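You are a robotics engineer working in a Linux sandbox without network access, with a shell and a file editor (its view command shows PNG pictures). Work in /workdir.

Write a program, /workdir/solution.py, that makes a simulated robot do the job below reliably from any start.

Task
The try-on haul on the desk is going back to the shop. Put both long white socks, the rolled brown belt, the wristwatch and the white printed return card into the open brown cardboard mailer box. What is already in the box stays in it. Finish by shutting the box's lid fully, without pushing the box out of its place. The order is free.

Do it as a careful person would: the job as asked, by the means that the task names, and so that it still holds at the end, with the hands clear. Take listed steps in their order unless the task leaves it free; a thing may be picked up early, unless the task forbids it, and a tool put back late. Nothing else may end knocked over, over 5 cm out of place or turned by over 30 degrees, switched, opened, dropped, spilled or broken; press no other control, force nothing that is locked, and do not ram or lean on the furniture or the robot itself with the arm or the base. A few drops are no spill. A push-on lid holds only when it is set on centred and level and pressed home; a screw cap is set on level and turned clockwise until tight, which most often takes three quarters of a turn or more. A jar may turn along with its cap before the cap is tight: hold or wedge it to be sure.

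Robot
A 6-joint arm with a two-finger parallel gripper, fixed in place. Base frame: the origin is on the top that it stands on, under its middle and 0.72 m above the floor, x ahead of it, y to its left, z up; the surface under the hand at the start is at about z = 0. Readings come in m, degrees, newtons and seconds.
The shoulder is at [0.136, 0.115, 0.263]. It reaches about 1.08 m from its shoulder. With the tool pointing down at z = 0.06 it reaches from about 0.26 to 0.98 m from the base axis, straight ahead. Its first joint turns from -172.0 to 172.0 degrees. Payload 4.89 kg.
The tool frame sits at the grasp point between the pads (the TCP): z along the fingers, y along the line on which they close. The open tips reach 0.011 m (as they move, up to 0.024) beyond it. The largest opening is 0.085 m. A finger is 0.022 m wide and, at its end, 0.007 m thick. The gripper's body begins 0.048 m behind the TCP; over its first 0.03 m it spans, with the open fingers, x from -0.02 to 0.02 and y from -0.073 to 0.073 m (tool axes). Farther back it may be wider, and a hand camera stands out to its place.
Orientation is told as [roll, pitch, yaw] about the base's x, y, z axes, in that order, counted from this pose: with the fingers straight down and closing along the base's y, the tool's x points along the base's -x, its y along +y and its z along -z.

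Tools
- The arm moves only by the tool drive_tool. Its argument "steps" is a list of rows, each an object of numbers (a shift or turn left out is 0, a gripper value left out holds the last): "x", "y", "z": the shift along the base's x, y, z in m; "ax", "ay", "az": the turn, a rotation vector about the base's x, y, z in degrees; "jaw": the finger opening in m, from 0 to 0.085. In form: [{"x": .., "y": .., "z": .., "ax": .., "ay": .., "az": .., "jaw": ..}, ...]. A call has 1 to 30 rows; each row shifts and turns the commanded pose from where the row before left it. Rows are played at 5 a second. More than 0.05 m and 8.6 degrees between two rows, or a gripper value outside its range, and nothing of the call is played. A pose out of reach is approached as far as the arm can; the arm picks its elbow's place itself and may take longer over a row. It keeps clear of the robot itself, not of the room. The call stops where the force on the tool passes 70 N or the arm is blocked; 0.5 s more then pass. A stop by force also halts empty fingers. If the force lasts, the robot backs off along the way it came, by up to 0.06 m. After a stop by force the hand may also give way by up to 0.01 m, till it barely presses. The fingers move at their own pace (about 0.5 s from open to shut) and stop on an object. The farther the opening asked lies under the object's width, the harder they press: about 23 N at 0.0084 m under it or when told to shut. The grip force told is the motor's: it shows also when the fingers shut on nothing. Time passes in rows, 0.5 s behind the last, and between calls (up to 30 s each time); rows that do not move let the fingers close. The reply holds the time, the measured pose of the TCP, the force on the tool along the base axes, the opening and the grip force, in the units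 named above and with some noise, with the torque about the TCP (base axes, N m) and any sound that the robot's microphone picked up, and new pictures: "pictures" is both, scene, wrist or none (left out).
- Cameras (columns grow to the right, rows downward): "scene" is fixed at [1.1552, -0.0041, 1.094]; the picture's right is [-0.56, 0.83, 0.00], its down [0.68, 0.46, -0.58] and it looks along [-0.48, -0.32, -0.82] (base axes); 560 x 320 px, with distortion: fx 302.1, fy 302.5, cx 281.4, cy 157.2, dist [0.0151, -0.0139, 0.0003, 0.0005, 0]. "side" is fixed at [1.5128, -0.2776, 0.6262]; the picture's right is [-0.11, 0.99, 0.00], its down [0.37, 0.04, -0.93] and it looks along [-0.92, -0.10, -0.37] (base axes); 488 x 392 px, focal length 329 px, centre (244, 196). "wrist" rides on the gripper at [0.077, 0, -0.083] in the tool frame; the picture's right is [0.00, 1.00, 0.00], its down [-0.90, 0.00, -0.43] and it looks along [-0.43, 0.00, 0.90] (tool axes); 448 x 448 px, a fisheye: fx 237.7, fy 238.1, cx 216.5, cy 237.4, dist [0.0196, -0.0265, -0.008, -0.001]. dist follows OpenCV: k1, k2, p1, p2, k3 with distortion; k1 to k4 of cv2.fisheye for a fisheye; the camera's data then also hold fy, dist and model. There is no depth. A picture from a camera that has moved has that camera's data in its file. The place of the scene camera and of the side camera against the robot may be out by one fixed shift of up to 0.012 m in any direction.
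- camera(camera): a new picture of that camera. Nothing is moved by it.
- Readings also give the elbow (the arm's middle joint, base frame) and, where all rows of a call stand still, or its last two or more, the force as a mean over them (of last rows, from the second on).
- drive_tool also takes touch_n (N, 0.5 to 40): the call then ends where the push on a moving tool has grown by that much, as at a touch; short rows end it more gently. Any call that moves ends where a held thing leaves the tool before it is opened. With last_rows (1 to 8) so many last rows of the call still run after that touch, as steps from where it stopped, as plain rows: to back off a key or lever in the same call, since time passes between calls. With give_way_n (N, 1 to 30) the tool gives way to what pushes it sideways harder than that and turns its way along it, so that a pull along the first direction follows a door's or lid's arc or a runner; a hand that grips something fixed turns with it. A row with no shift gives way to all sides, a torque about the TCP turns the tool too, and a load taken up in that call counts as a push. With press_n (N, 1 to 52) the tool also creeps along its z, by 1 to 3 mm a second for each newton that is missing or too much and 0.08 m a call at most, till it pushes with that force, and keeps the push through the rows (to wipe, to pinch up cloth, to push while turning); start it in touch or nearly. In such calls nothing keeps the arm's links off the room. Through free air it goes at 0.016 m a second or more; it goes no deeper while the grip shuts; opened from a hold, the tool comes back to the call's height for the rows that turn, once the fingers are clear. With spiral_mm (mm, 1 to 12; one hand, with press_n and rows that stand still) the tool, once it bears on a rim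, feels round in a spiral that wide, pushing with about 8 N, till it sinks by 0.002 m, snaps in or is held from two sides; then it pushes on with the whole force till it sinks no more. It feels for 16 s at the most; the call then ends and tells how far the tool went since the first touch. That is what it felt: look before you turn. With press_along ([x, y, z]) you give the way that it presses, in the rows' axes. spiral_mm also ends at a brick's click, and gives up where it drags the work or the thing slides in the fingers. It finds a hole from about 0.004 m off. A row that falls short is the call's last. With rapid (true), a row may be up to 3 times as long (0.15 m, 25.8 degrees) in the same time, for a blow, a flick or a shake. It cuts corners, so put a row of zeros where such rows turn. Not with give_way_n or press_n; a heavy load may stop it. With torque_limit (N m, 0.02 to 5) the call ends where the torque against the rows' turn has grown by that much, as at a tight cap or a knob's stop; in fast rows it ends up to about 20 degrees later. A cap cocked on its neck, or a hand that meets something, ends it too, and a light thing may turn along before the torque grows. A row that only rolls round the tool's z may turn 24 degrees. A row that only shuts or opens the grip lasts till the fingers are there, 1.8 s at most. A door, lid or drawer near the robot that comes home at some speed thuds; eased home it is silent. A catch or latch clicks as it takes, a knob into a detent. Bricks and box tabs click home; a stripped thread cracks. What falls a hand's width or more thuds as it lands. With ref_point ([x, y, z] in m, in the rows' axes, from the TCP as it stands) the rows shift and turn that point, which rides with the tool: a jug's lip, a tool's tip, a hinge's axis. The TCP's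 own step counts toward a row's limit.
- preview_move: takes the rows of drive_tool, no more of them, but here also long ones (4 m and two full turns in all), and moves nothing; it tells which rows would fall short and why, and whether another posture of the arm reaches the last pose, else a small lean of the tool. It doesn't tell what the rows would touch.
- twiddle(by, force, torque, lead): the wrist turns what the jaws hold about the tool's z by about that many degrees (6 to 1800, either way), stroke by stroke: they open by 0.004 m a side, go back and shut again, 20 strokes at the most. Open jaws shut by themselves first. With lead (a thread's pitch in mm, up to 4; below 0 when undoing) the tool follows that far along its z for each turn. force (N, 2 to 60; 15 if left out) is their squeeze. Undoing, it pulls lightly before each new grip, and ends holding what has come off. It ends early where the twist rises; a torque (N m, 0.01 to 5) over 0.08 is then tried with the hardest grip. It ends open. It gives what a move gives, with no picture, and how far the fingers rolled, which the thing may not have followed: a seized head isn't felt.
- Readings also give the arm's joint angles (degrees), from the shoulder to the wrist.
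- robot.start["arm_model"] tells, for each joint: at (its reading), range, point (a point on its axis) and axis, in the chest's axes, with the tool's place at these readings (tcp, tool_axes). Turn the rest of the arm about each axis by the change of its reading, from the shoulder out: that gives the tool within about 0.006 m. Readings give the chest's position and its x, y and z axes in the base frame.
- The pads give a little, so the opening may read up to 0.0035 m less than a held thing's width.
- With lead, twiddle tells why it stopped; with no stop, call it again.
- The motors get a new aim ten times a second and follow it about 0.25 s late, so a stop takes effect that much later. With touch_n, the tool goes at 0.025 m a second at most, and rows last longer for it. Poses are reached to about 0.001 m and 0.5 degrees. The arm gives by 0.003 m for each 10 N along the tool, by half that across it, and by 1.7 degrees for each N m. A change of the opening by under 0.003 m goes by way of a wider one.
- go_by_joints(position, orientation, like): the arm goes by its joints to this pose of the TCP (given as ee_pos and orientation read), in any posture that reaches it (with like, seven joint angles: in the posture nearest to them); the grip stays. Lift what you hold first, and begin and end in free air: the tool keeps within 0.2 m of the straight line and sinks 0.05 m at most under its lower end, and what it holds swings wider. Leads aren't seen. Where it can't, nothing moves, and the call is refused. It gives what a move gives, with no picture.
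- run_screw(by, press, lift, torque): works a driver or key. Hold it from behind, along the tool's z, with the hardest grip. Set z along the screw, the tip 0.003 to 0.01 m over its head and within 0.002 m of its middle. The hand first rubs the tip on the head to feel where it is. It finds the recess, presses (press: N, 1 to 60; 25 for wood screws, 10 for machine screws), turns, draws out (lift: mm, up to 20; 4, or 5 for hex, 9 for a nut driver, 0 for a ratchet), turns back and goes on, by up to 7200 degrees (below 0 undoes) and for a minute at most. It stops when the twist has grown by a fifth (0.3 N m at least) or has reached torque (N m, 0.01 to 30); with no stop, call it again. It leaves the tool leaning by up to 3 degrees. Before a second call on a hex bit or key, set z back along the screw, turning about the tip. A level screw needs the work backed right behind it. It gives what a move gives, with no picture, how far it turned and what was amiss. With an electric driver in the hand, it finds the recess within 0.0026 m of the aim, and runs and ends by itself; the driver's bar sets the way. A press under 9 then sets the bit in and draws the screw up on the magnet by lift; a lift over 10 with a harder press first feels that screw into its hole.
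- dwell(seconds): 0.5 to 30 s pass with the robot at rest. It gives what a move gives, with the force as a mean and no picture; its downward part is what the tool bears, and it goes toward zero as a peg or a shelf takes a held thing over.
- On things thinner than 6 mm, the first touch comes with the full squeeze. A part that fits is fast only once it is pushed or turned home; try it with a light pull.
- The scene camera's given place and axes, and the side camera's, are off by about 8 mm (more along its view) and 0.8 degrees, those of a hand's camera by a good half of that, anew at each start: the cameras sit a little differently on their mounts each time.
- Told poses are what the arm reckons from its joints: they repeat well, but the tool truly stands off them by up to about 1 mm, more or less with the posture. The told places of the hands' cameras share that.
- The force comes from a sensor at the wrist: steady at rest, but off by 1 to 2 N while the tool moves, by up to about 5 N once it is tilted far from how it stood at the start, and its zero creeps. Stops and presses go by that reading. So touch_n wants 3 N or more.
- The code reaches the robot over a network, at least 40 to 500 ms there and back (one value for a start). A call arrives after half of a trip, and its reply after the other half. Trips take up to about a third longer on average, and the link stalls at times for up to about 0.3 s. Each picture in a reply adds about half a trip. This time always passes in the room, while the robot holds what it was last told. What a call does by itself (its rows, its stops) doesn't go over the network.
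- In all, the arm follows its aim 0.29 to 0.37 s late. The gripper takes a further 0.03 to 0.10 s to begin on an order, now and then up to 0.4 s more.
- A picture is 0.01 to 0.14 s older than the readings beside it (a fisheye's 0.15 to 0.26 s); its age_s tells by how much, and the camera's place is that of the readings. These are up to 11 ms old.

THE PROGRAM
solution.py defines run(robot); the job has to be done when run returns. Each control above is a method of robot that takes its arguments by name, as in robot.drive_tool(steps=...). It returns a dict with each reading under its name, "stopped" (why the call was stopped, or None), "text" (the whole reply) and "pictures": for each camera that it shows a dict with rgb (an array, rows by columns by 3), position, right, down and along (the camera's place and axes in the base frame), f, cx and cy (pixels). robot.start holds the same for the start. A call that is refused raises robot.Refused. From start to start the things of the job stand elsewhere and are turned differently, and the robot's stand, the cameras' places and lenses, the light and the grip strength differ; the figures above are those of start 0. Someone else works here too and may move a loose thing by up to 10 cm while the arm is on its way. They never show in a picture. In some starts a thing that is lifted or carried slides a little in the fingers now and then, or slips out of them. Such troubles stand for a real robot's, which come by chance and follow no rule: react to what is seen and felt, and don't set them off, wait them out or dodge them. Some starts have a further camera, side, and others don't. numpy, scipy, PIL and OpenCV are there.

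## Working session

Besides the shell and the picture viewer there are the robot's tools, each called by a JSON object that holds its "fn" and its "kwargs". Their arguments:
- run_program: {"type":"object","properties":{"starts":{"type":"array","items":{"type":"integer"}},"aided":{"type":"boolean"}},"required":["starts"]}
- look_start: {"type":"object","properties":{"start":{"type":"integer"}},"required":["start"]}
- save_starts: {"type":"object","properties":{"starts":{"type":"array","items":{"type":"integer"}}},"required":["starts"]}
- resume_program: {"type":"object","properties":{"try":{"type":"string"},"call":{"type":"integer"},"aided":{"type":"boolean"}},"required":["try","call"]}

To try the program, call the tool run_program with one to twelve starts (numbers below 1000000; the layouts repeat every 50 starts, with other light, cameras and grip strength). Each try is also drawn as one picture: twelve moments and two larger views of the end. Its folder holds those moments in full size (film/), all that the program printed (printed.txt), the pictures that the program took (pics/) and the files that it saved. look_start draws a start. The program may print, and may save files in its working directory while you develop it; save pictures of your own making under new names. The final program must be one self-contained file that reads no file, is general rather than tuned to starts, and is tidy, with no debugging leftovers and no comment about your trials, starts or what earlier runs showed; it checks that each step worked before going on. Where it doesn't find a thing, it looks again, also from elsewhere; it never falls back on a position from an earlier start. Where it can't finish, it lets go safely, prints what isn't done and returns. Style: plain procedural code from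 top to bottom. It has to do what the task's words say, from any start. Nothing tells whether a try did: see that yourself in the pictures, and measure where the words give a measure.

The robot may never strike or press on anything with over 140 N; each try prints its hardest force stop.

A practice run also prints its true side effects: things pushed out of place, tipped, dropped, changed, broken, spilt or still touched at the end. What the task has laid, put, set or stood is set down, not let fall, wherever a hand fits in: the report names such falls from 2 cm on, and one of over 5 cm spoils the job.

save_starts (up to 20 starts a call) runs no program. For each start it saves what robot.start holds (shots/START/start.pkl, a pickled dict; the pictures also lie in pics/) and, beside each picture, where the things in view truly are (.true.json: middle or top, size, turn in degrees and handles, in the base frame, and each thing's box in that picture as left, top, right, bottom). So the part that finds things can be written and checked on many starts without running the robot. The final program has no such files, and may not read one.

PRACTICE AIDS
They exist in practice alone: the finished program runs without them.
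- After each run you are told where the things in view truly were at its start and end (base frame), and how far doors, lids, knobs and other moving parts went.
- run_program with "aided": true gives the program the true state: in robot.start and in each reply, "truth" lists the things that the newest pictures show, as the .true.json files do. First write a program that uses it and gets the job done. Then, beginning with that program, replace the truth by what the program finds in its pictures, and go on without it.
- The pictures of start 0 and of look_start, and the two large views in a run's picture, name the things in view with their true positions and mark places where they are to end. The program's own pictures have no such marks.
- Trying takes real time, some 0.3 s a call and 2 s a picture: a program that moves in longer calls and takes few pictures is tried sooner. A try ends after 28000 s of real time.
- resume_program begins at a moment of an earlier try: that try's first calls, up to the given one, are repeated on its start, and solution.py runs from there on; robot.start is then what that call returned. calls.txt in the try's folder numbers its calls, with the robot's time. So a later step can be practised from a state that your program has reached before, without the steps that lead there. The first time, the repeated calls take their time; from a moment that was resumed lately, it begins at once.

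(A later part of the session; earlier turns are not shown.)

```bash
cd /workdir; for s in 33 39; do echo == $s; grep -n "take:\|carry_to_wall\|let_go\|pack_rigid\|    belt" runs/022_start$s/log.txt | grep -v look_closely | cut -c1-190 | head -24; done; cat runs/022_start33/printed.txt
```

```text
== 33
52:    belt [(array([0.046, 0.414]), 0.065, 11), (array([-0.461, -0.114]), 0.034, -19), (array([-0.248, -0.33 ]), 0.015, -1), (array([ 0.357, -0.174]), 0.012, 9)]
56:    belt [(array([0.058, 0.423]), 0.155, 11)]
61:    belt [(array([0.079, 0.426]), 0.15, 11)]
66:    belt [(array([0.056, 0.422]), 0.166, 13)]
67:#50 106.4 [0.131 0.409 0.073] tilt 0 F [-0.8, 0.0, -0.4] w 0.0364 ['take:1059', 'pack_rigid:1088'] 
68:#51 108.9 [0.132 0.409 0.028] tilt 0 F [-0.6, 0.1, -0.1] w 0.0364 ['take:1060', 'pack_rigid:1088'] 
69:#52 111.8 [0.132 0.41  0.028] tilt 0 F [-0.4, 0.2, -0.6] w 0.0041 ['close_fingers:935', 'take:1061'] 
70:#53 113.2 [0.131 0.41  0.078] tilt 0 F [-0.9, -0.2, -0.3] w 0.0 ['carry_to_wall:1074', 'pack_rigid:1089'] 
71:#54 114.5 [0.131 0.409 0.078] tilt 0 F [-0.6, 0.1, -0.9] w 0.0248 ['set_fingers:238', 'let_go:1429'] 
72:#55 116.1 [0.129 0.409 0.17 ] tilt 1 F [-0.7, -0.1, -1.4] w 0.0248 ['let_go:1430', 'pack:1461'] 
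80:    belt [(array([0.063, 0.427]), 0.165, 11)]
85:    belt [(array([0.078, 0.43 ]), 0.157, 11)]
90:    belt [(array([0.055, 0.426]), 0.16, 11), (array([0.099, 0.383]), 0.065, -175)]
91:#70 145.8 [0.125 0.41  0.074] tilt 8 F [-1.2, 0.5, -1.3] w 0.0364 ['take:1059', 'pack_rigid:1088'] 
92:#71 148.3 [0.131 0.411 0.03 ] tilt 8 F [-1.1, 1.2, -0.6] w 0.0364 ['take:1060', 'pack_rigid:1088'] 
93:#72 150.6 [0.131 0.412 0.03 ] tilt 8 F [-0.6, 1.3, 0.2] w 0.0041 ['close_fingers:935', 'take:1061'] 
94:#73 153.5 [0.131 0.251 0.08 ] tilt 8 F [-1.4, 0.8, -2.5] w 0.0041 ['carry_to_wall:1074', 'pack_rigid:1089'] 
95:#74 156.3 [-0.013  0.124  0.169] tilt 8 F [-1.4, 0.8, -2.6] w 0.0041 ['travel:286', 'pack_rigid:1091'] 
96:#75 157.9 [-0.013  0.124  0.094] tilt 8 F [-1.0, 1.1, -1.9] w 0.0041 ['pack_rigid:1092', 'pack:1455'] 
97:#76 161.0 [-0.013  0.124  0.045] tilt 8 F [-1.3, 1.4, -1.3] w 0.0041 ['lower_until_touch:941', 'pack_rigid:1093'] stopped in row 12: the force on the tool changed by as much as was asked;
98:#77 162.3 [-0.013  0.124  0.045] tilt 8 F [-1.5, 0.6, -0.6] w 0.0221 ['set_fingers:238', 'pack_rigid:1096'] 
99:#78 163.7 [-0.017  0.117  0.094] tilt 8 F [-0.8, 0.8, -1.1] w 0.0221 ['pack_rigid:1097', 'pack:1455'] 
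119:#93 192.6 [-0.266  0.452  0.054] tilt 0 F [-0.9, 0.0, -0.8] w 0.0721 ['take:1059', 'pack_rigid:1088'] 
120:#94 194.5 [-0.264  0.452  0.025] tilt 0 F [-0.5, -0.1, -0.4] w 0.0721 ['take:1060', 'pack_rigid:1088'] 
== 39
52:    belt [(array([-0.166,  0.406]), 0.065, -30), (array([-0.241, -0.351]), 0.016, 118), (array([-0.162,  0.354]), 0.016, -4)]
56:    belt [(array([-0.17,  0.4 ]), 0.151, -28)]
61:    belt [(array([-0.177,  0.407]), 0.154, -32)]
66:    belt [(array([-0.168,  0.4  ]), 0.15, -34)]
67:#50 109.3 [-0.138  0.347  0.073] tilt 0 F [-0.3, 0.7, 0.9] w 0.036 ['take:1059', 'pack_rigid:1088'] 
68:#51 112.0 [-0.138  0.348  0.029] tilt 0 F [-0.2, 0.5, 0.8] w 0.036 ['take:1060', 'pack_rigid:1088'] 
69:#52 114.0 [-0.138  0.348  0.029] tilt 0 F [-0.2, 0.6, 1.5] w 0.0032 ['close_fingers:935', 'take:1061'] 
70:#53 116.6 [-0.138  0.253  0.079] tilt 0 F [0.1, 0.4, 0.5] w 0.0 ['carry_to_wall:1074', 'pack_rigid:1089'] stopped in row 8: the held thing left the tool; the commanded pose is now the mea
71:#54 118.0 [-0.138  0.253  0.079] tilt 0 F [-0.5, 0.8, 0.8] w 0.0248 ['set_fingers:238', 'let_go:1429'] 
72:#55 119.7 [-0.138  0.253  0.171] tilt 0 F [0.2, 0.9, 0.3] w 0.0248 ['let_go:1430', 'pack:1461'] 
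80:    belt [(array([-0.163,  0.38 ]), 0.164, -28)]
85:    belt [(array([-0.169,  0.386]), 0.159, -32)]
90:    belt [(array([-0.164,  0.378]), 0.146, -32)]
91:#70 148.6 [-0.131  0.326  0.073] tilt 1 F [0.2, 1.1, 0.7] w 0.036 ['take:1059', 'pack_rigid:1088'] 
92:#71 151.2 [-0.131  0.326  0.028] tilt 1 F [0.6, 0.9, -0.1] w 0.036 ['take:1060', 'pack_rigid:1088'] 
93:#72 153.7 [-0.131  0.326  0.028] tilt 1 F [0.3, 1.2, 0.6] w 0.0032 ['close_fingers:935', 'take:1061'] 
94:#73 155.9 [-0.131  0.246  0.078] tilt 1 F [0.4, 0.6, -1.7] w 0.0036 ['carry_to_wall:1074', 'pack_rigid:1089'] 
95:#74 160.7 [-0.136  0.093  0.17 ] tilt 0 F [0.5, 1.2, -1.6] w 0.0036 ['travel:286', 'pack_rigid:1091'] 
96:#75 162.4 [-0.135  0.093  0.093] tilt 0 F [0.3, 0.1, -0.7] w 0.0036 ['pack_rigid:1092', 'pack:1455'] 
97:#76 165.1 [-0.135  0.093  0.054] tilt 0 F [-1.4, 0.4, 1.0] w 0.0032 ['lower_until_touch:941', 'pack_rigid:1093'] stopped in row 10: the force on the tool changed by as much as was asked; 
98:#77 166.5 [-0.135  0.093  0.054] tilt 0 F [0.0, 0.3, 0.3] w 0.022 ['set_fingers:238', 'pack_rigid:1096'] 
99:#78 167.9 [-0.135  0.093  0.104] tilt 0 F [0.3, 0.4, -0.4] w 0.022 ['pack_rigid:1097', 'pack:1455'] 
120:#93 201.7 [-0.4    0.446  0.056] tilt 8 F [0.7, 0.2, 1.3] w 0.0721 ['take:1059', 'pack_rigid:1088'] 
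121:#94 203.7 [-0.404  0.448  0.027] tilt 8 F [0.7, 0.0, 0.7] w 0.0721 ['take:1060', 'pack_rigid:1088'] 
the belt: the fingers do not hold it (opening 0.0000)
the lid is shut
```

View /workdir/runs/022_start39/film.png

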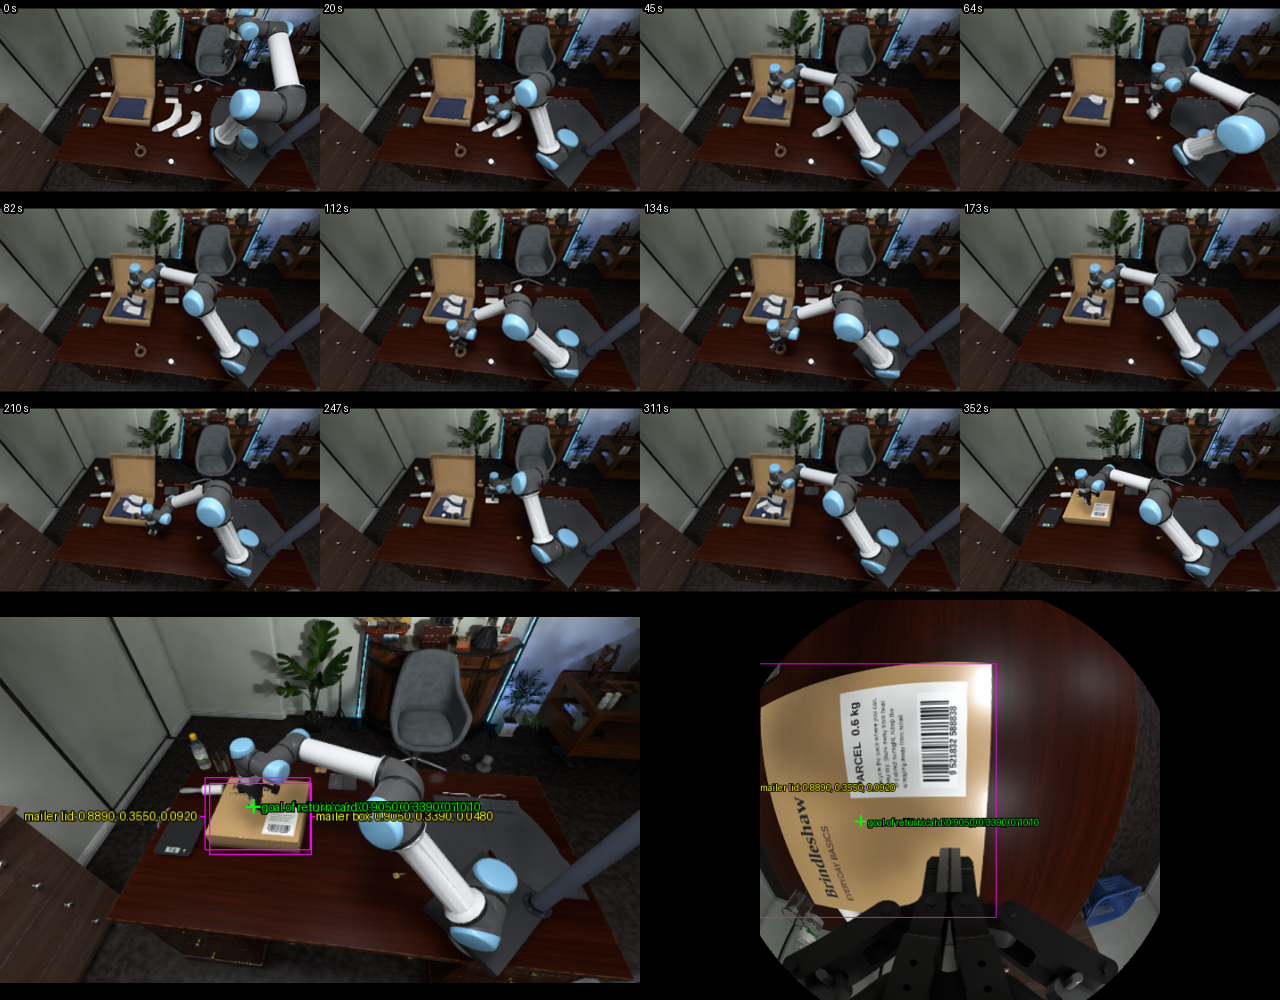

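{"fn": "run_program", "kwargs": {"starts": [61,62,63,64,65,66,67,68,69,55,57,60]}}

```text
start 61: the program ran to its end; ended at 291 s after 137 calls; force stops 0; side effects: none; picture: runs/023_start61/film.png
truly, at the start (base frame, m): white sock middle [0.593, 0.131, 0.008], its own corners (two of the hem, then the upper outer ends) [[0.6, 0.326, 0.01], [0.521, 0.102, 0.009], [0.649, -0.061, 0.01], [0.693, -0.016, 0.011]], the middle of its top edge [0.603, 0.157, 0.006], 100% lying open; mailer box middle [0.905, 0.34, 0.048], turned -135.0 degrees; white sock middle [0.445, 0.035, 0.01], its own corners (two of the hem, then the upper outer ends) [[0.455, 0.223, 0.01], [0.376, -0.001, 0.009], [0.459, -0.055, 0.032], [0.514, -0.051, 0.026]], the middle of its top edge [0.458, 0.054, 0.006], 96% lying open; rolled belt middle [0.483, 0.564, 0.019], turned 2.0 degrees; wristwatch middle [0.342, 0.297, 0.014], turned 71.0 degrees; return card middle [0.753, -0.032, 0.0], its own corners [[0.767, 0.041, 0.0], [0.682, -0.053, 0.0], [0.739, -0.104, 0.0], [0.824, -0.01, 0.0]], 100% lying open; mailer lid middle [1.074, 0.171, 0.276], turned to 112.0 degrees (shut 0.0, open 112.0)
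truly, at the end (base frame, m): white sock middle [0.997, 0.271, 0.036], its own corners (two of the hem, then the upper outer ends) [[1.112, 0.375, 0.02], [0.983, 0.282, 0.045], [0.929, 0.285, 0.032], [0.96, 0.244, 0.031]], the middle of its top edge [1.012, 0.259, 0.053], 55% lying open; mailer box middle [0.905, 0.34, 0.048], turned -135.0 degrees; white sock middle [0.899, 0.333, 0.035], its own corners (two of the hem, then the upper outer ends) [[0.953, 0.382, 0.042], [0.819, 0.339, 0.027], [0.978, 0.381, 0.023], [0.995, 0.341, 0.03]], the middle of its top edge [0.856, 0.259, 0.043], 56% lying open; rolled belt middle [0.792, 0.375, 0.037], turned 28.0 degrees; wristwatch middle [0.873, 0.431, 0.034], turned 86.0 degrees; return card middle [0.986, 0.4, 0.04], its own corners [[0.968, 0.334, 0.069], [1.054, 0.407, 0.01], [1.004, 0.465, 0.011], [0.918, 0.392, 0.069]], 96% lying open; mailer lid middle [0.889, 0.356, 0.092], turned to -0.0 degrees (shut 0.0, open 112.0); navy shorts middle [0.912, 0.344, 0.013], its own corners (two of the hem, then the upper outer ends) [[0.97, 0.545, 0.006], [0.963, 0.539, 0.011], [0.863, 0.464, 0.015], [0.865, 0.461, 0.018]], the middle of its top edge [0.738, 0.329, 0.01], 30% lying open; parcel scale tare button middle [0.964, 0.704, 0.019], slid to -0.0 (shut 0.0, open 0.002)
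truly, parts that move: mailer lid turns from 0 (shut) to 112 (open) degrees: 112 at the start, -0 to 112 on the way, -0 at the end; wide desk drawer slides from 0 (shut) to 328 (open) mm: 0 at the start, 0 to 0 on the way, 0 at the end; parcel scale tare button slides from 0 (shut) to 2 (open) mm: -0 at the start, -0 to -0 on the way, -0 at the end; left top desk drawer slides from 0 (shut) to 367 (open) mm: 0 at the start, 0 to 0 on the way, 0 at the end
the lid is shut

start 62: the program ran to its end; ended at 367 s after 156 calls; force stops 0; side effects: none; picture: runs/023_start62/film.png
truly, at the start (base frame, m): white sock middle [0.593, 0.131, 0.008], its own corners (two of the hem, then the upper outer ends) [[0.6, 0.326, 0.01], [0.521, 0.102, 0.009], [0.649, -0.061, 0.01], [0.693, -0.016, 0.011]], the middle of its top edge [0.603, 0.157, 0.006], 100% lying open; mailer box middle [0.905, 0.34, 0.048], turned -135.0 degrees; white sock middle [0.445, 0.035, 0.01], its own corners (two of the hem, then the upper outer ends) [[0.455, 0.223, 0.01], [0.376, -0.001, 0.009], [0.459, -0.055, 0.032], [0.514, -0.051, 0.026]], the middle of its top edge [0.458, 0.054, 0.006], 96% lying open; rolled belt middle [0.575, 0.517, 0.019], turned -154.0 degrees; wristwatch middle [0.311, 0.366, 0.014], turned 83.0 degrees; return card middle [0.753, -0.032, 0.0], its own corners [[0.767, 0.041, 0.0], [0.682, -0.053, 0.0], [0.739, -0.104, 0.0], [0.824, -0.01, 0.0]], 100% lying open; mailer lid middle [1.074, 0.171, 0.276], turned to 112.0 degrees (shut 0.0, open 112.0)
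truly, at the end (base frame, m): white sock middle [0.985, 0.251, 0.037], its own corners (two of the hem, then the upper outer ends) [[1.066, 0.289, 0.037], [0.89, 0.251, 0.037], [1.047, 0.301, 0.007], [1.042, 0.257, 0.007]], the middle of its top edge [0.952, 0.194, 0.046], 45% lying open; mailer box middle [0.905, 0.34, 0.048], turned -135.0 degrees; white sock middle [0.897, 0.331, 0.035], its own corners (two of the hem, then the upper outer ends) [[0.951, 0.373, 0.046], [0.817, 0.336, 0.027], [0.976, 0.385, 0.023], [0.982, 0.342, 0.027]], the middle of its top edge [0.857, 0.257, 0.043], 56% lying open; rolled belt middle [0.787, 0.369, 0.036], turned 36.0 degrees; wristwatch middle [0.876, 0.433, 0.034], turned 82.0 degrees; return card middle [0.998, 0.406, 0.036], its own corners [[0.985, 0.338, 0.062], [1.065, 0.42, 0.008], [1.011, 0.474, 0.01], [0.931, 0.392, 0.064]], 95% lying open; mailer lid middle [0.889, 0.356, 0.092], turned to -0.0 degrees (shut 0.0, open 112.0); navy shorts middle [0.914, 0.348, 0.013], its own corners (two of the hem, then the upper outer ends) [[0.966, 0.55, 0.006], [0.959, 0.544, 0.011], [0.861, 0.466, 0.016], [0.861, 0.462, 0.018]], the middle of its top edge [0.74, 0.327, 0.008], 30% lying open; parcel scale tare button middle [0.964, 0.704, 0.019], slid to -0.0 (shut 0.0, open 0.002)
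truly, parts that move: mailer lid turns from 0 (shut) to 112 (open) degrees: 112 at the start, -0 to 112 on the way, -0 at the end; wide desk drawer slides from 0 (shut) to 328 (open) mm: 0 at the start, 0 to 0 on the way, 0 at the end; parcel scale tare button slides from 0 (shut) to 2 (open) mm: -0 at the start, -0 to -0 on the way, -0 at the end; left top desk drawer slides from 0 (shut) to 367 (open) mm: 0 at the start, 0 to 0 on the way, 0 at the end
the watch: it is no longer where it was
the lid is shut

start 63: the program ran to its end; ended at 321 s after 140 calls; force stops 0; side effects: none; picture: runs/023_start63/film.png
truly, at the start (base frame, m): white sock middle [0.327, 0.512, 0.008], its own corners (two of the hem, then the upper outer ends) [[0.194, 0.655, 0.01], [0.296, 0.44, 0.009], [0.502, 0.416, 0.01], [0.502, 0.478, 0.011]], the middle of its top edge [0.316, 0.537, 0.006], 100% lying open; mailer box middle [0.4, 0.88, 0.048], turned -90.0 degrees; white sock middle [0.29, 0.34, 0.01], its own corners (two of the hem, then the upper outer ends) [[0.164, 0.48, 0.01], [0.266, 0.265, 0.009], [0.363, 0.285, 0.032], [0.399, 0.328, 0.026]], the middle of its top edge [0.286, 0.362, 0.006], 96% lying open; rolled belt middle [0.121, 0.87, 0.019], turned 84.0 degrees; wristwatch middle [-0.01, 0.439, 0.014], turned -87.0 degrees; return card middle [0.555, 0.51, 0.0], its own corners [[0.514, 0.571, 0.0], [0.52, 0.444, 0.0], [0.596, 0.448, 0.0], [0.59, 0.575, 0.0]], 100% lying open; mailer lid middle [0.639, 0.88, 0.276], turned to 112.0 degrees (shut 0.0, open 112.0)
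truly, at the end (base frame, m): white sock middle [0.508, 0.838, 0.038], its own corners (two of the hem, then the upper outer ends) [[0.525, 0.928, 0.046], [0.443, 0.773, 0.033], [0.532, 0.928, 0.008], [0.557, 0.894, 0.006]], the middle of its top edge [0.527, 0.764, 0.045], 53% lying open; mailer box middle [0.4, 0.88, 0.048], turned -90.0 degrees; white sock middle [0.389, 0.866, 0.033], its own corners (two of the hem, then the upper outer ends) [[0.404, 0.945, 0.046], [0.324, 0.811, 0.025], [0.417, 0.967, 0.027], [0.441, 0.943, 0.024]], the middle of its top edge [0.404, 0.788, 0.041], 58% lying open; rolled belt middle [0.287, 0.824, 0.037], turned 100.0 degrees; wristwatch middle [0.308, 0.931, 0.033], turned 95.0 degrees; return card middle [0.413, 0.976, 0.035], its own corners [[0.449, 0.916, 0.06], [0.453, 1.033, 0.01], [0.377, 1.036, 0.011], [0.374, 0.92, 0.062]], 99% lying open; mailer lid middle [0.378, 0.88, 0.092], turned to -0.0 degrees (shut 0.0, open 112.0); navy shorts middle [0.403, 0.888, 0.013], its own corners (two of the hem, then the upper outer ends) [[0.301, 1.07, 0.006], [0.3, 1.06, 0.011], [0.286, 0.942, 0.015], [0.293, 0.939, 0.017]], the middle of its top edge [0.288, 0.753, 0.013], 30% lying open; parcel scale tare button middle [0.184, 1.18, 0.019], slid to -0.0 (shut 0.0, open 0.002)
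truly, parts that move: mailer lid turns from 0 (shut) to 112 (open) degrees: 112 at the start, -0 to 112 on the way, -0 at the end; wide desk drawer slides from 0 (shut) to 328 (open) mm: 0 at the start, 0 to 0 on the way, 0 at the end; parcel scale tare button slides from 0 (shut) to 2 (open) mm: -0 at the start, -0 to -0 on the way, -0 at the end
the lid is shut

start 64: the program ran to its end; ended at 308 s after 138 calls; force stops 0; side effects: none; picture: runs/023_start64/film.png
truly, at the start (base frame, m): white sock middle [0.522, 0.06, 0.008], its own corners (two of the hem, then the upper outer ends) [[0.53, 0.255, 0.01], [0.45, 0.031, 0.009], [0.578, -0.131, 0.01], [0.622, -0.087, 0.011]], the middle of its top edge [0.532, 0.086, 0.006], 100% lying open; mailer box middle [0.834, 0.269, 0.048], turned -135.0 degrees; white sock middle [0.374, -0.035, 0.01], its own corners (two of the hem, then the upper outer ends) [[0.385, 0.153, 0.01], [0.305, -0.071, 0.009], [0.388, -0.126, 0.032], [0.443, -0.121, 0.026]], the middle of its top edge [0.388, -0.017, 0.006], 96% lying open; rolled belt middle [0.566, 0.408, 0.019], turned 65.0 degrees; wristwatch middle [0.236, 0.221, 0.014], turned 106.0 degrees; return card middle [0.682, -0.103, 0.0], its own corners [[0.697, -0.03, 0.0], [0.612, -0.124, 0.0], [0.668, -0.175, 0.0], [0.753, -0.081, 0.0]], 100% lying open; mailer lid middle [1.003, 0.1, 0.276], turned to 112.0 degrees (shut 0.0, open 112.0)
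truly, at the end (base frame, m): white sock middle [0.905, 0.187, 0.038], its own corners (two of the hem, then the upper outer ends) [[0.97, 0.249, 0.046], [0.816, 0.183, 0.032], [0.964, 0.218, 0.007], [0.969, 0.179, 0.007]], the middle of its top edge [0.874, 0.122, 0.049], 52% lying open; mailer box middle [0.834, 0.269, 0.048], turned -135.0 degrees; white sock middle [0.823, 0.273, 0.033], its own corners (two of the hem, then the upper outer ends) [[0.888, 0.32, 0.042], [0.739, 0.279, 0.026], [0.896, 0.301, 0.022], [0.925, 0.269, 0.031]], the middle of its top edge [0.777, 0.201, 0.042], 56% lying open; rolled belt middle [0.693, 0.282, 0.035], turned -123.0 degrees; wristwatch middle [0.772, 0.364, 0.035], turned -11.0 degrees; return card middle [0.915, 0.33, 0.036], its own corners [[0.898, 0.263, 0.062], [0.983, 0.341, 0.01], [0.932, 0.397, 0.011], [0.846, 0.318, 0.061]], 98% lying open; mailer lid middle [0.818, 0.285, 0.092], turned to -0.0 degrees (shut 0.0, open 112.0); navy shorts middle [0.846, 0.276, 0.013], its own corners (two of the hem, then the upper outer ends) [[0.904, 0.474, 0.006], [0.897, 0.468, 0.011], [0.807, 0.398, 0.016], [0.815, 0.4, 0.018]], the middle of its top edge [0.67, 0.264, 0.012], 29% lying open; parcel scale tare button middle [0.894, 0.634, 0.019], slid to -0.0 (shut 0.0, open 0.002)
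truly, parts that move: mailer lid turns from 0 (shut) to 112 (open) degrees: 112 at the start, -0 to 112 on the way, -0 at the end; wide desk drawer slides from 0 (shut) to 328 (open) mm: 0 at the start, 0 to 0 on the way, 0 at the end; parcel scale tare button slides from 0 (shut) to 2 (open) mm: -0 at the start, -0 to -0 on the way, -0 at the end
the lid is shut

start 65: the program ran to its end; ended at 297 s after 139 calls; force stops 0; side effects: none; picture: runs/023_start65/film.png
truly, at the start (base frame, m): white sock middle [0.522, 0.06, 0.008], its own corners (two of the hem, then the upper outer ends) [[0.529, 0.255, 0.01], [0.45, 0.031, 0.009], [0.578, -0.131, 0.01], [0.622, -0.087, 0.011]], the middle of its top edge [0.532, 0.086, 0.006], 100% lying open; mailer box middle [0.834, 0.269, 0.048], turned -135.0 degrees; white sock middle [0.374, -0.035, 0.01], its own corners (two of the hem, then the upper outer ends) [[0.385, 0.153, 0.01], [0.305, -0.071, 0.009], [0.388, -0.125, 0.032], [0.443, -0.121, 0.026]], the middle of its top edge [0.388, -0.017, 0.006], 96% lying open; rolled belt middle [0.513, 0.599, 0.019], turned -23.0 degrees; wristwatch middle [0.312, 0.229, 0.014], turned 26.0 degrees; return card middle [0.682, -0.102, 0.0], its own corners [[0.697, -0.03, 0.0], [0.612, -0.124, 0.0], [0.668, -0.175, 0.0], [0.753, -0.081, 0.0]], 100% lying open; mailer lid middle [1.003, 0.1, 0.276], turned to 112.0 degrees (shut 0.0, open 112.0)
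truly, at the end (base frame, m): white sock middle [0.908, 0.181, 0.037], its own corners (two of the hem, then the upper outer ends) [[0.977, 0.241, 0.044], [0.819, 0.175, 0.035], [0.959, 0.208, 0.007], [0.97, 0.18, 0.007]], the middle of its top edge [0.877, 0.115, 0.041], 50% lying open; mailer box middle [0.834, 0.269, 0.048], turned -135.0 degrees; white sock middle [0.826, 0.257, 0.034], its own corners (two of the hem, then the upper outer ends) [[0.88, 0.31, 0.045], [0.742, 0.258, 0.024], [0.902, 0.284, 0.024], [0.912, 0.254, 0.032]], the middle of its top edge [0.788, 0.181, 0.042], 54% lying open; rolled belt middle [0.695, 0.265, 0.033], turned -128.0 degrees; wristwatch middle [0.799, 0.358, 0.035], turned 177.0 degrees; return card middle [0.901, 0.32, 0.039], its own corners [[0.895, 0.252, 0.067], [0.967, 0.341, 0.013], [0.908, 0.388, 0.013], [0.836, 0.299, 0.066]], 99% lying open; mailer lid middle [0.818, 0.285, 0.092], turned to -0.0 degrees (shut 0.0, open 112.0); navy shorts middle [0.843, 0.272, 0.013], its own corners (two of the hem, then the upper outer ends) [[0.9, 0.473, 0.006], [0.893, 0.467, 0.011], [0.801, 0.39, 0.015], [0.811, 0.382, 0.018]], the middle of its top edge [0.667, 0.258, 0.007], 30% lying open; parcel scale tare button middle [0.894, 0.634, 0.019], slid to -0.0 (shut 0.0, open 0.002)
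truly, parts that move: mailer lid turns from 0 (shut) to 112 (open) degrees: 112 at the start, -0 to 112 on the way, -0 at the end; wide desk drawer slides from 0 (shut) to 328 (open) mm: 0 at the start, 0 to 0 on the way, 0 at the end; parcel scale tare button slides from 0 (shut) to 2 (open) mm: -0 at the start, -0 to -0 on the way, -0 at the end; left top desk drawer slides from 0 (shut) to 367 (open) mm: 0 at the start, 0 to 0 on the way, 0 at the end
the lid is shut

start 66: the program ran to its end; ended at 320 s after 153 calls; force stops 0; side effects: none; picture: runs/023_start66/film.png
truly, at the start (base frame, m): white sock middle [0.522, 0.06, 0.008], its own corners (two of the hem, then the upper outer ends) [[0.529, 0.255, 0.01], [0.45, 0.031, 0.009], [0.578, -0.131, 0.01], [0.622, -0.087, 0.011]], the middle of its top edge [0.532, 0.086, 0.006], 100% lying open; mailer box middle [0.834, 0.269, 0.048], turned -135.0 degrees; white sock middle [0.374, -0.035, 0.01], its own corners (two of the hem, then the upper outer ends) [[0.385, 0.153, 0.01], [0.305, -0.071, 0.009], [0.388, -0.125, 0.032], [0.443, -0.121, 0.026]], the middle of its top edge [0.388, -0.017, 0.006], 96% lying open; rolled belt middle [0.413, 0.495, 0.019], turned 148.0 degrees; wristwatch middle [0.217, 0.3, 0.014], turned 49.0 degrees; return card middle [0.682, -0.102, 0.0], its own corners [[0.697, -0.03, 0.0], [0.612, -0.124, 0.0], [0.668, -0.175, 0.0], [0.753, -0.081, 0.0]], 100% lying open; mailer lid middle [1.003, 0.1, 0.276], turned to 112.0 degrees (shut 0.0, open 112.0)
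truly, at the end (base frame, m): white sock middle [0.907, 0.202, 0.042], its own corners (two of the hem, then the upper outer ends) [[0.959, 0.26, 0.061], [0.824, 0.201, 0.026], [0.975, 0.238, 0.007], [0.994, 0.201, 0.007]], the middle of its top edge [0.869, 0.131, 0.06], 54% lying open; mailer box middle [0.834, 0.269, 0.048], turned -135.0 degrees; white sock middle [0.819, 0.28, 0.033], its own corners (two of the hem, then the upper outer ends) [[0.879, 0.328, 0.041], [0.737, 0.285, 0.025], [0.899, 0.31, 0.022], [0.929, 0.286, 0.032]], the middle of its top edge [0.776, 0.206, 0.042], 55% lying open; rolled belt middle [0.695, 0.272, 0.038], turned -120.0 degrees; wristwatch middle [0.803, 0.4, 0.023], turned 172.0 degrees; return card middle [0.915, 0.341, 0.034], its own corners [[0.904, 0.272, 0.059], [0.983, 0.358, 0.009], [0.927, 0.41, 0.01], [0.848, 0.323, 0.058]], 100% lying open; mailer lid middle [0.818, 0.285, 0.092], turned to -0.0 degrees (shut 0.0, open 112.0); navy shorts middle [0.843, 0.275, 0.014], its own corners (two of the hem, then the upper outer ends) [[0.888, 0.476, 0.006], [0.881, 0.47, 0.011], [0.794, 0.387, 0.016], [0.801, 0.385, 0.034]], the middle of its top edge [0.671, 0.255, 0.012], 30% lying open
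truly, parts that move: mailer lid turns from 0 (shut) to 112 (open) degrees: 112 at the start, -0 to 112 on the way, -0 at the end; parcel scale tare button slides from 0 (shut) to 2 (open) mm: -0 at the start, -0 to -0 on the way, -0 at the end; wide desk drawer slides from 0 (shut) to 328 (open) mm: 0 at the start, 0 to 0 on the way, 0 at the end; left top desk drawer slides from 0 (shut) to 367 (open) mm: 0 at the start, 0 to 0 on the way, 0 at the end; left middle desk drawer slides from 0 (shut) to 367 (open) mm: 0 at the start, 0 to 0 on the way, 0 at the end
the belt: it is no longer where it was
the lid is shut

start 67: the program ran to its end; ended at 311 s after 137 calls; force stops 0; side effects: none; picture: runs/023_start67/film.png
truly, at the start (base frame, m): white sock middle [0.558, 0.095, 0.008], its own corners (two of the hem, then the upper outer ends) [[0.565, 0.291, 0.01], [0.485, 0.067, 0.009], [0.613, -0.096, 0.01], [0.657, -0.052, 0.011]], the middle of its top edge [0.568, 0.121, 0.006], 100% lying open; mailer box middle [0.87, 0.304, 0.048], turned -135.0 degrees; white sock middle [0.41, 0.0, 0.01], its own corners (two of the hem, then the upper outer ends) [[0.42, 0.188, 0.01], [0.341, -0.036, 0.009], [0.423, -0.09, 0.032], [0.479, -0.086, 0.026]], the middle of its top edge [0.423, 0.019, 0.006], 96% lying open; rolled belt middle [0.493, 0.579, 0.019], turned -65.0 degrees; wristwatch middle [0.376, 0.49, 0.014], turned -142.0 degrees; return card middle [0.718, -0.067, 0.0], its own corners [[0.732, 0.006, 0.0], [0.647, -0.089, 0.0], [0.703, -0.14, 0.0], [0.788, -0.045, 0.0]], 100% lying open; mailer lid middle [1.039, 0.135, 0.276], turned to 112.0 degrees (shut 0.0, open 112.0)
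truly, at the end (base frame, m): white sock middle [0.944, 0.222, 0.038], its own corners (two of the hem, then the upper outer ends) [[1.015, 0.278, 0.046], [0.856, 0.219, 0.031], [1.011, 0.265, 0.007], [1.013, 0.225, 0.007]], the middle of its top edge [0.911, 0.156, 0.048], 51% lying open; mailer box middle [0.87, 0.304, 0.048], turned -135.0 degrees; white sock middle [0.866, 0.293, 0.035], its own corners (two of the hem, then the upper outer ends) [[0.913, 0.347, 0.037], [0.785, 0.293, 0.023], [0.944, 0.328, 0.024], [0.969, 0.297, 0.041]], the middle of its top edge [0.829, 0.218, 0.045], 55% lying open; rolled belt middle [0.741, 0.303, 0.035], turned -120.0 degrees; wristwatch middle [0.83, 0.398, 0.033], turned -112.0 degrees; return card middle [0.951, 0.373, 0.034], its own corners [[0.94, 0.305, 0.06], [1.019, 0.392, 0.012], [0.963, 0.443, 0.01], [0.882, 0.355, 0.055]], 100% lying open; mailer lid middle [0.854, 0.32, 0.092], turned to -0.0 degrees (shut 0.0, open 112.0); tape measure middle [0.657, 0.29, 0.037], turned -135.0 degrees; navy shorts middle [0.88, 0.31, 0.014], its own corners (two of the hem, then the upper outer ends) [[0.935, 0.511, 0.006], [0.928, 0.504, 0.012], [0.839, 0.427, 0.014], [0.857, 0.411, 0.017]], the middle of its top edge [0.705, 0.294, 0.01], 29% lying open
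truly, parts that move: mailer lid turns from 0 (shut) to 112 (open) degrees: 112 at the start, -0 to 112 on the way, -0 at the end; parcel scale tare button slides from 0 (shut) to 2 (open) mm: -0 at the start, -0 to -0 on the way, -0 at the end; left top desk drawer slides from 0 (shut) to 367 (open) mm: 0 at the start, 0 to 0 on the way, 0 at the end; wide desk drawer slides from 0 (shut) to 328 (open) mm: 0 at the start, 0 to 0 on the way, 0 at the end
the lid is shut

start 68: the program ran to its end; ended at 323 s after 142 calls; force stops 0; side effects: none; picture: runs/023_start68/film.png
truly, at the start (base frame, m): white sock middle [0.593, 0.131, 0.008], its own corners (two of the hem, then the upper outer ends) [[0.6, 0.326, 0.01], [0.521, 0.102, 0.009], [0.649, -0.061, 0.01], [0.693, -0.016, 0.011]], the middle of its top edge [0.603, 0.157, 0.006], 100% lying open; mailer box middle [0.905, 0.34, 0.048], turned -135.0 degrees; white sock middle [0.445, 0.035, 0.01], its own corners (two of the hem, then the upper outer ends) [[0.455, 0.223, 0.01], [0.376, -0.001, 0.009], [0.459, -0.055, 0.032], [0.514, -0.051, 0.026]], the middle of its top edge [0.458, 0.054, 0.006], 96% lying open; rolled belt middle [0.511, 0.402, 0.019], turned 155.0 degrees; wristwatch middle [0.275, 0.191, 0.014], turned 123.0 degrees; return card middle [0.753, -0.032, 0.0], its own corners [[0.767, 0.041, 0.0], [0.682, -0.053, 0.0], [0.739, -0.104, 0.0], [0.824, -0.01, 0.0]], 100% lying open; mailer lid middle [1.074, 0.171, 0.276], turned to 112.0 degrees (shut 0.0, open 112.0)
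truly, at the end (base frame, m): white sock middle [0.978, 0.257, 0.038], its own corners (two of the hem, then the upper outer ends) [[1.055, 0.305, 0.048], [0.887, 0.257, 0.032], [1.062, 0.307, 0.01], [1.056, 0.271, 0.007]], the middle of its top edge [0.94, 0.188, 0.045], 52% lying open; mailer box middle [0.905, 0.339, 0.048], turned -135.0 degrees; white sock middle [0.89, 0.336, 0.035], its own corners (two of the hem, then the upper outer ends) [[0.946, 0.386, 0.044], [0.808, 0.338, 0.022], [0.96, 0.373, 0.022], [0.98, 0.336, 0.028]], the middle of its top edge [0.851, 0.263, 0.043], 56% lying open; rolled belt middle [0.771, 0.377, 0.031], turned 83.0 degrees; wristwatch middle [0.858, 0.44, 0.032], turned -104.0 degrees; return card middle [0.987, 0.414, 0.032], its own corners [[0.98, 0.343, 0.053], [1.053, 0.437, 0.008], [0.993, 0.485, 0.011], [0.921, 0.391, 0.057]], 100% lying open; mailer lid middle [0.889, 0.356, 0.092], turned to -0.0 degrees (shut 0.0, open 112.0); tape measure middle [0.693, 0.325, 0.037], turned -135.0 degrees; navy shorts middle [0.916, 0.344, 0.014], its own corners (two of the hem, then the upper outer ends) [[0.97, 0.544, 0.006], [0.963, 0.537, 0.012], [0.878, 0.458, 0.014], [0.886, 0.449, 0.025]], the middle of its top edge [0.741, 0.323, 0.01], 29% lying open; parcel scale tare button middle [0.964, 0.704, 0.019], slid to -0.0 (shut 0.0, open 0.002)
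truly, parts that move: mailer lid turns from 0 (shut) to 112 (open) degrees: 112 at the start, -0 to 112 on the way, -0 at the end; wide desk drawer slides from 0 (shut) to 328 (open) mm: 0 at the start, 0 to 0 on the way, 0 at the end; parcel scale tare button slides from 0 (shut) to 2 (open) mm: -0 at the start, -0 to -0 on the way, -0 at the end
the lid is shut

start 69: the program ran to its end; ended at 357 s after 161 calls; force stops 0; side effects: none; picture: runs/023_start69/film.png
truly, at the start (base frame, m): white sock middle [0.412, -0.327, 0.008], its own corners (two of the hem, then the upper outer ends) [[0.555, -0.194, 0.01], [0.34, -0.296, 0.009], [0.316, -0.502, 0.01], [0.378, -0.502, 0.011]], the middle of its top edge [0.437, -0.316, 0.006], 100% lying open; mailer box middle [0.78, -0.4, 0.048], turned 180.0 degrees; white sock middle [0.24, -0.29, 0.01], its own corners (two of the hem, then the upper outer ends) [[0.38, -0.164, 0.01], [0.165, -0.266, 0.009], [0.186, -0.363, 0.032], [0.228, -0.399, 0.026]], the middle of its top edge [0.262, -0.286, 0.006], 96% lying open; rolled belt middle [0.889, 0.019, 0.019], turned -174.0 degrees; wristwatch middle [0.346, 0.039, 0.014], turned -163.0 degrees; return card middle [0.41, -0.555, 0.0], its own corners [[0.471, -0.514, 0.0], [0.345, -0.52, 0.0], [0.349, -0.596, 0.0], [0.475, -0.59, 0.0]], 100% lying open; mailer lid middle [0.78, -0.639, 0.276], turned to 112.0 degrees (shut 0.0, open 112.0)
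truly, at the end (base frame, m): white sock middle [0.779, -0.51, 0.039], its own corners (two of the hem, then the upper outer ends) [[0.863, -0.533, 0.051], [0.717, -0.446, 0.029], [0.853, -0.524, 0.007], [0.833, -0.56, 0.007]], the middle of its top edge [0.705, -0.531, 0.048], 49% lying open; mailer box middle [0.78, -0.4, 0.048], turned -180.0 degrees; white sock middle [0.777, -0.384, 0.033], its own corners (two of the hem, then the upper outer ends) [[0.835, -0.404, 0.041], [0.729, -0.319, 0.025], [0.849, -0.404, 0.022], [0.849, -0.45, 0.026]], the middle of its top edge [0.69, -0.402, 0.037], 54% lying open; rolled belt middle [0.721, -0.281, 0.034], turned 33.0 degrees; wristwatch middle [0.853, -0.281, 0.024], turned 110.0 degrees; return card middle [0.894, -0.397, 0.032], its own corners [[0.843, -0.445, 0.055], [0.959, -0.424, 0.008], [0.946, -0.349, 0.01], [0.83, -0.371, 0.056]], 100% lying open; mailer lid middle [0.78, -0.377, 0.092], turned to -0.0 degrees (shut 0.0, open 112.0); navy shorts middle [0.791, -0.402, 0.014], its own corners (two of the hem, then the upper outer ends) [[0.97, -0.296, 0.006], [0.96, -0.296, 0.011], [0.841, -0.288, 0.015], [0.841, -0.296, 0.018]], the middle of its top edge [0.654, -0.292, 0.014], 29% lying open; parcel scale tare button middle [1.08, -0.184, 0.019], slid to -0.0 (shut 0.0, open 0.002)
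truly, parts that move: mailer lid turns from 0 (shut) to 112 (open) degrees: 112 at the start, -0 to 112 on the way, -0 at the end; wide desk drawer slides from 0 (shut) to 328 (open) mm: 0 at the start, 0 to 0 on the way, 0 at the end; parcel scale tare button slides from 0 (shut) to 2 (open) mm: -0 at the start, -0 to -0 on the way, -0 at the end; left top desk drawer slides from 0 (shut) to 367 (open) mm: 0 at the start, 0 to 0 on the way, 0 at the end; left middle desk drawer slides from 0 (shut) to 367 (open) mm: 0 at the start, 0 to 0 on the way, 0 at the end
the belt: stopped in row 10: the held thing left the tool; the commanded pose is now the measured one
the lid is shut

start 55: the program ran to its end; ended at 321 s after 144 calls; force stops 0; side effects: none; picture: runs/023_start55/film.png
truly, at the start (base frame, m): white sock middle [0.411, -0.327, 0.008], its own corners (two of the hem, then the upper outer ends) [[0.555, -0.194, 0.01], [0.34, -0.296, 0.009], [0.316, -0.502, 0.01], [0.378, -0.502, 0.011]], the middle of its top edge [0.437, -0.316, 0.006], 100% lying open; mailer box middle [0.78, -0.4, 0.048], turned 180.0 degrees; white sock middle [0.24, -0.29, 0.01], its own corners (two of the hem, then the upper outer ends) [[0.38, -0.164, 0.01], [0.165, -0.266, 0.009], [0.185, -0.363, 0.032], [0.228, -0.399, 0.026]], the middle of its top edge [0.262, -0.286, 0.006], 96% lying open; rolled belt middle [0.524, 0.002, 0.019], turned 68.0 degrees; wristwatch middle [0.334, 0.044, 0.014], turned 60.0 degrees; return card middle [0.41, -0.555, 0.0], its own corners [[0.471, -0.514, 0.0], [0.344, -0.521, 0.0], [0.348, -0.596, 0.0], [0.475, -0.59, 0.0]], 100% lying open; mailer lid middle [0.78, -0.639, 0.276], turned to 112.0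 degrees (shut 0.0, open 112.0)
truly, at the end (base frame, m): white sock middle [0.781, -0.515, 0.036], its own corners (two of the hem, then the upper outer ends) [[0.894, -0.55, 0.011], [0.711, -0.452, 0.059], [0.838, -0.502, 0.047], [0.828, -0.518, 0.011]], the middle of its top edge [0.735, -0.539, 0.027], 49% lying open; mailer box middle [0.78, -0.4, 0.048], turned 180.0 degrees; white sock middle [0.777, -0.396, 0.034], its own corners (two of the hem, then the upper outer ends) [[0.856, -0.395, 0.039], [0.718, -0.338, 0.027], [0.859, -0.438, 0.024], [0.859, -0.469, 0.043]], the middle of its top edge [0.697, -0.424, 0.043], 56% lying open; rolled belt middle [0.742, -0.294, 0.037], turned -10.0 degrees; wristwatch middle [0.849, -0.311, 0.029], turned 118.0 degrees; return card middle [0.891, -0.42, 0.036], its own corners [[0.833, -0.456, 0.064], [0.951, -0.46, 0.017], [0.95, -0.384, 0.009], [0.832, -0.381, 0.054]], 96% lying open; mailer lid middle [0.78, -0.378, 0.092], turned to -0.0 degrees (shut 0.0, open 112.0); navy shorts middle [0.791, -0.401, 0.014], its own corners (two of the hem, then the upper outer ends) [[0.966, -0.291, 0.006], [0.956, -0.29, 0.011], [0.833, -0.283, 0.013], [0.837, -0.287, 0.014]], the middle of its top edge [0.656, -0.292, 0.015], 30% lying open
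truly, parts that move: mailer lid turns from 0 (shut) to 112 (open) degrees: 112 at the start, -0 to 112 on the way, -0 at the end; wide desk drawer slides from 0 (shut) to 328 (open) mm: 0 at the start, 0 to 0 on the way, 0 at the end; parcel scale tare button slides from 0 (shut) to 2 (open) mm: -0 at the start, -0 to -0 on the way, -0 at the end; left top desk drawer slides from 0 (shut) to 367 (open) mm: 0 at the start, 0 to 0 on the way, 0 at the end
the lid is shut

start 57: the program ran to its end; ended at 738 s after 313 calls; force stops 0; side effects: none; picture: runs/023_start57/film.png
truly, at the start (base frame, m): white sock middle [0.327, 0.412, 0.008], its own corners (two of the hem, then the upper outer ends) [[0.194, 0.555, 0.01], [0.296, 0.34, 0.009], [0.502, 0.316, 0.01], [0.502, 0.378, 0.011]], the middle of its top edge [0.316, 0.437, 0.006], 100% lying open; mailer box middle [0.4, 0.78, 0.048], turned -90.0 degrees; white sock middle [0.29, 0.24, 0.01], its own corners (two of the hem, then the upper outer ends) [[0.164, 0.38, 0.01], [0.266, 0.165, 0.009], [0.363, 0.185, 0.032], [0.399, 0.228, 0.026]], the middle of its top edge [0.286, 0.262, 0.006], 96% lying open; rolled belt middle [0.115, 0.874, 0.019], turned 35.0 degrees; wristwatch middle [-0.037, 0.23, 0.014], turned 92.0 degrees; return card middle [0.555, 0.41, 0.0], its own corners [[0.514, 0.471, 0.0], [0.52, 0.344, 0.0], [0.596, 0.348, 0.0], [0.59, 0.475, 0.0]], 100% lying open; mailer lid middle [0.639, 0.78, 0.276], turned to 112.0 degrees (shut 0.0, open 112.0)
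truly, at the end (base frame, m): white sock middle [0.503, 0.776, 0.045], its own corners (two of the hem, then the upper outer ends) [[0.51, 0.869, 0.053], [0.447, 0.711, 0.028], [0.527, 0.854, 0.009], [0.557, 0.823, 0.007]], the middle of its top edge [0.53, 0.706, 0.053], 50% lying open; mailer box middle [0.4, 0.78, 0.048], turned -90.0 degrees; white sock middle [0.386, 0.778, 0.035], its own corners (two of the hem, then the upper outer ends) [[0.398, 0.855, 0.053], [0.322, 0.726, 0.026], [0.414, 0.851, 0.022], [0.454, 0.842, 0.028]], the middle of its top edge [0.404, 0.692, 0.041], 54% lying open; rolled belt middle [0.295, 0.691, 0.037], turned -80.0 degrees; wristwatch middle [0.291, 0.822, 0.032], turned 6.0 degrees; return card middle [-0.103, 0.604, 0.0], its own corners [[-0.167, 0.567, 0.0], [-0.04, 0.564, 0.0], [-0.038, 0.64, 0.0], [-0.165, 0.643, 0.0]], 100% lying open; mailer lid middle [0.639, 0.78, 0.276], turned to 112.0 degrees (shut 0.0, open 112.0)
truly, parts that move: mailer lid turns from 0 (shut) to 112 (open) degrees: 112 at the start, 112 to 112 on the way, 112 at the end; wide desk drawer slides from 0 (shut) to 328 (open) mm: 0 at the start, 0 to 0 on the way, 0 at the end; parcel scale tare button slides from 0 (shut) to 2 (open) mm: -0 at the start, -0 to -0 on the way, -0 at the end; left middle desk drawer slides from 0 (shut) to 367 (open) mm: 0 at the start, 0 to 0 on the way, 0 at the end
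the card: the arm fell short of its aim
the card: the arm fell short of its aim
the card: the arm fell short of its aim
the card: the arm fell short of its aim
the card: the arm fell short of its aim
the card: the arm fell short of its aim
the card: the arm fell short of its aim
the card: the arm fell short of its aim
the card: the arm fell short of its aim
the card: the arm fell short of its aim
the card: the arm fell short of its aim
the card: the arm fell short of its aim
the card: the arm fell short of its aim
the card: the arm fell short of its aim
the card: the arm fell short of its aim
the card: the arm fell short of its aim
not done: the card is still outside
not done: the lid is not shut

start 60: the program ran to its end; ended at 301 s after 138 calls; force stops 0; side effects: none; picture: runs/023_start60/film.png
truly, at the start (base frame, m): white sock middle [0.461, -0.327, 0.008], its own corners (two of the hem, then the upper outer ends) [[0.605, -0.194, 0.01], [0.39, -0.296, 0.009], [0.366, -0.502, 0.01], [0.428, -0.502, 0.011]], the middle of its top edge [0.487, -0.316, 0.006], 100% lying open; mailer box middle [0.83, -0.4, 0.048], turned 180.0 degrees; white sock middle [0.29, -0.29, 0.01], its own corners (two of the hem, then the upper outer ends) [[0.43, -0.164, 0.01], [0.215, -0.266, 0.009], [0.235, -0.363, 0.032], [0.278, -0.399, 0.026]], the middle of its top edge [0.312, -0.286, 0.006], 96% lying open; rolled belt middle [0.603, 0.0, 0.019], turned -77.0 degrees; wristwatch middle [0.336, 0.074, 0.014], turned 163.0 degrees; return card middle [0.46, -0.555, 0.0], its own corners [[0.521, -0.514, 0.0], [0.394, -0.521, 0.0], [0.398, -0.596, 0.0], [0.525, -0.59, 0.0]], 100% lying open; mailer lid middle [0.83, -0.639, 0.276], turned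 to 112.0 degrees (shut 0.0, open 112.0)
truly, at the end (base frame, m): white sock middle [0.826, -0.516, 0.037], its own corners (two of the hem, then the upper outer ends) [[0.916, -0.538, 0.048], [0.759, -0.45, 0.037], [0.919, -0.532, 0.012], [0.884, -0.556, 0.007]], the middle of its top edge [0.754, -0.536, 0.037], 50% lying open; mailer box middle [0.83, -0.4, 0.048], turned 180.0 degrees; white sock middle [0.825, -0.387, 0.034], its own corners (two of the hem, then the upper outer ends) [[0.908, -0.379, 0.042], [0.774, -0.326, 0.027], [0.899, -0.417, 0.022], [0.886, -0.458, 0.03]], the middle of its top edge [0.748, -0.407, 0.042], 59% lying open; rolled belt middle [0.73, -0.302, 0.037], turned -164.0 degrees; wristwatch middle [0.895, -0.305, 0.032], turned -74.0 degrees; return card middle [0.928, -0.416, 0.039], its own corners [[0.872, -0.456, 0.066], [0.986, -0.451, 0.01], [0.984, -0.376, 0.012], [0.87, -0.38, 0.068]], 98% lying open; mailer lid middle [0.83, -0.378, 0.092], turned to -0.0 degrees (shut 0.0, open 112.0); navy shorts middle [0.842, -0.402, 0.014], its own corners (two of the hem, then the upper outer ends) [[1.024, -0.298, 0.006], [1.014, -0.297, 0.011], [0.895, -0.284, 0.014], [0.901, -0.289, 0.014]], the middle of its top edge [0.704, -0.293, 0.01], 30% lying open; parcel scale tare button middle [1.13, -0.184, 0.019], slid to -0.0 (shut 0.0, open 0.002)
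truly, parts that move: mailer lid turns from 0 (shut) to 112 (open) degrees: 112 at the start, -0 to 112 on the way, -0 at the end; wide desk drawer slides from 0 (shut) to 328 (open) mm: 0 at the start, 0 to 0 on the way, 0 at the end; parcel scale tare button slides from 0 (shut) to 2 (open) mm: -0 at the start, -0 to -0 on the way, -0 at the end
the lid is shut
```

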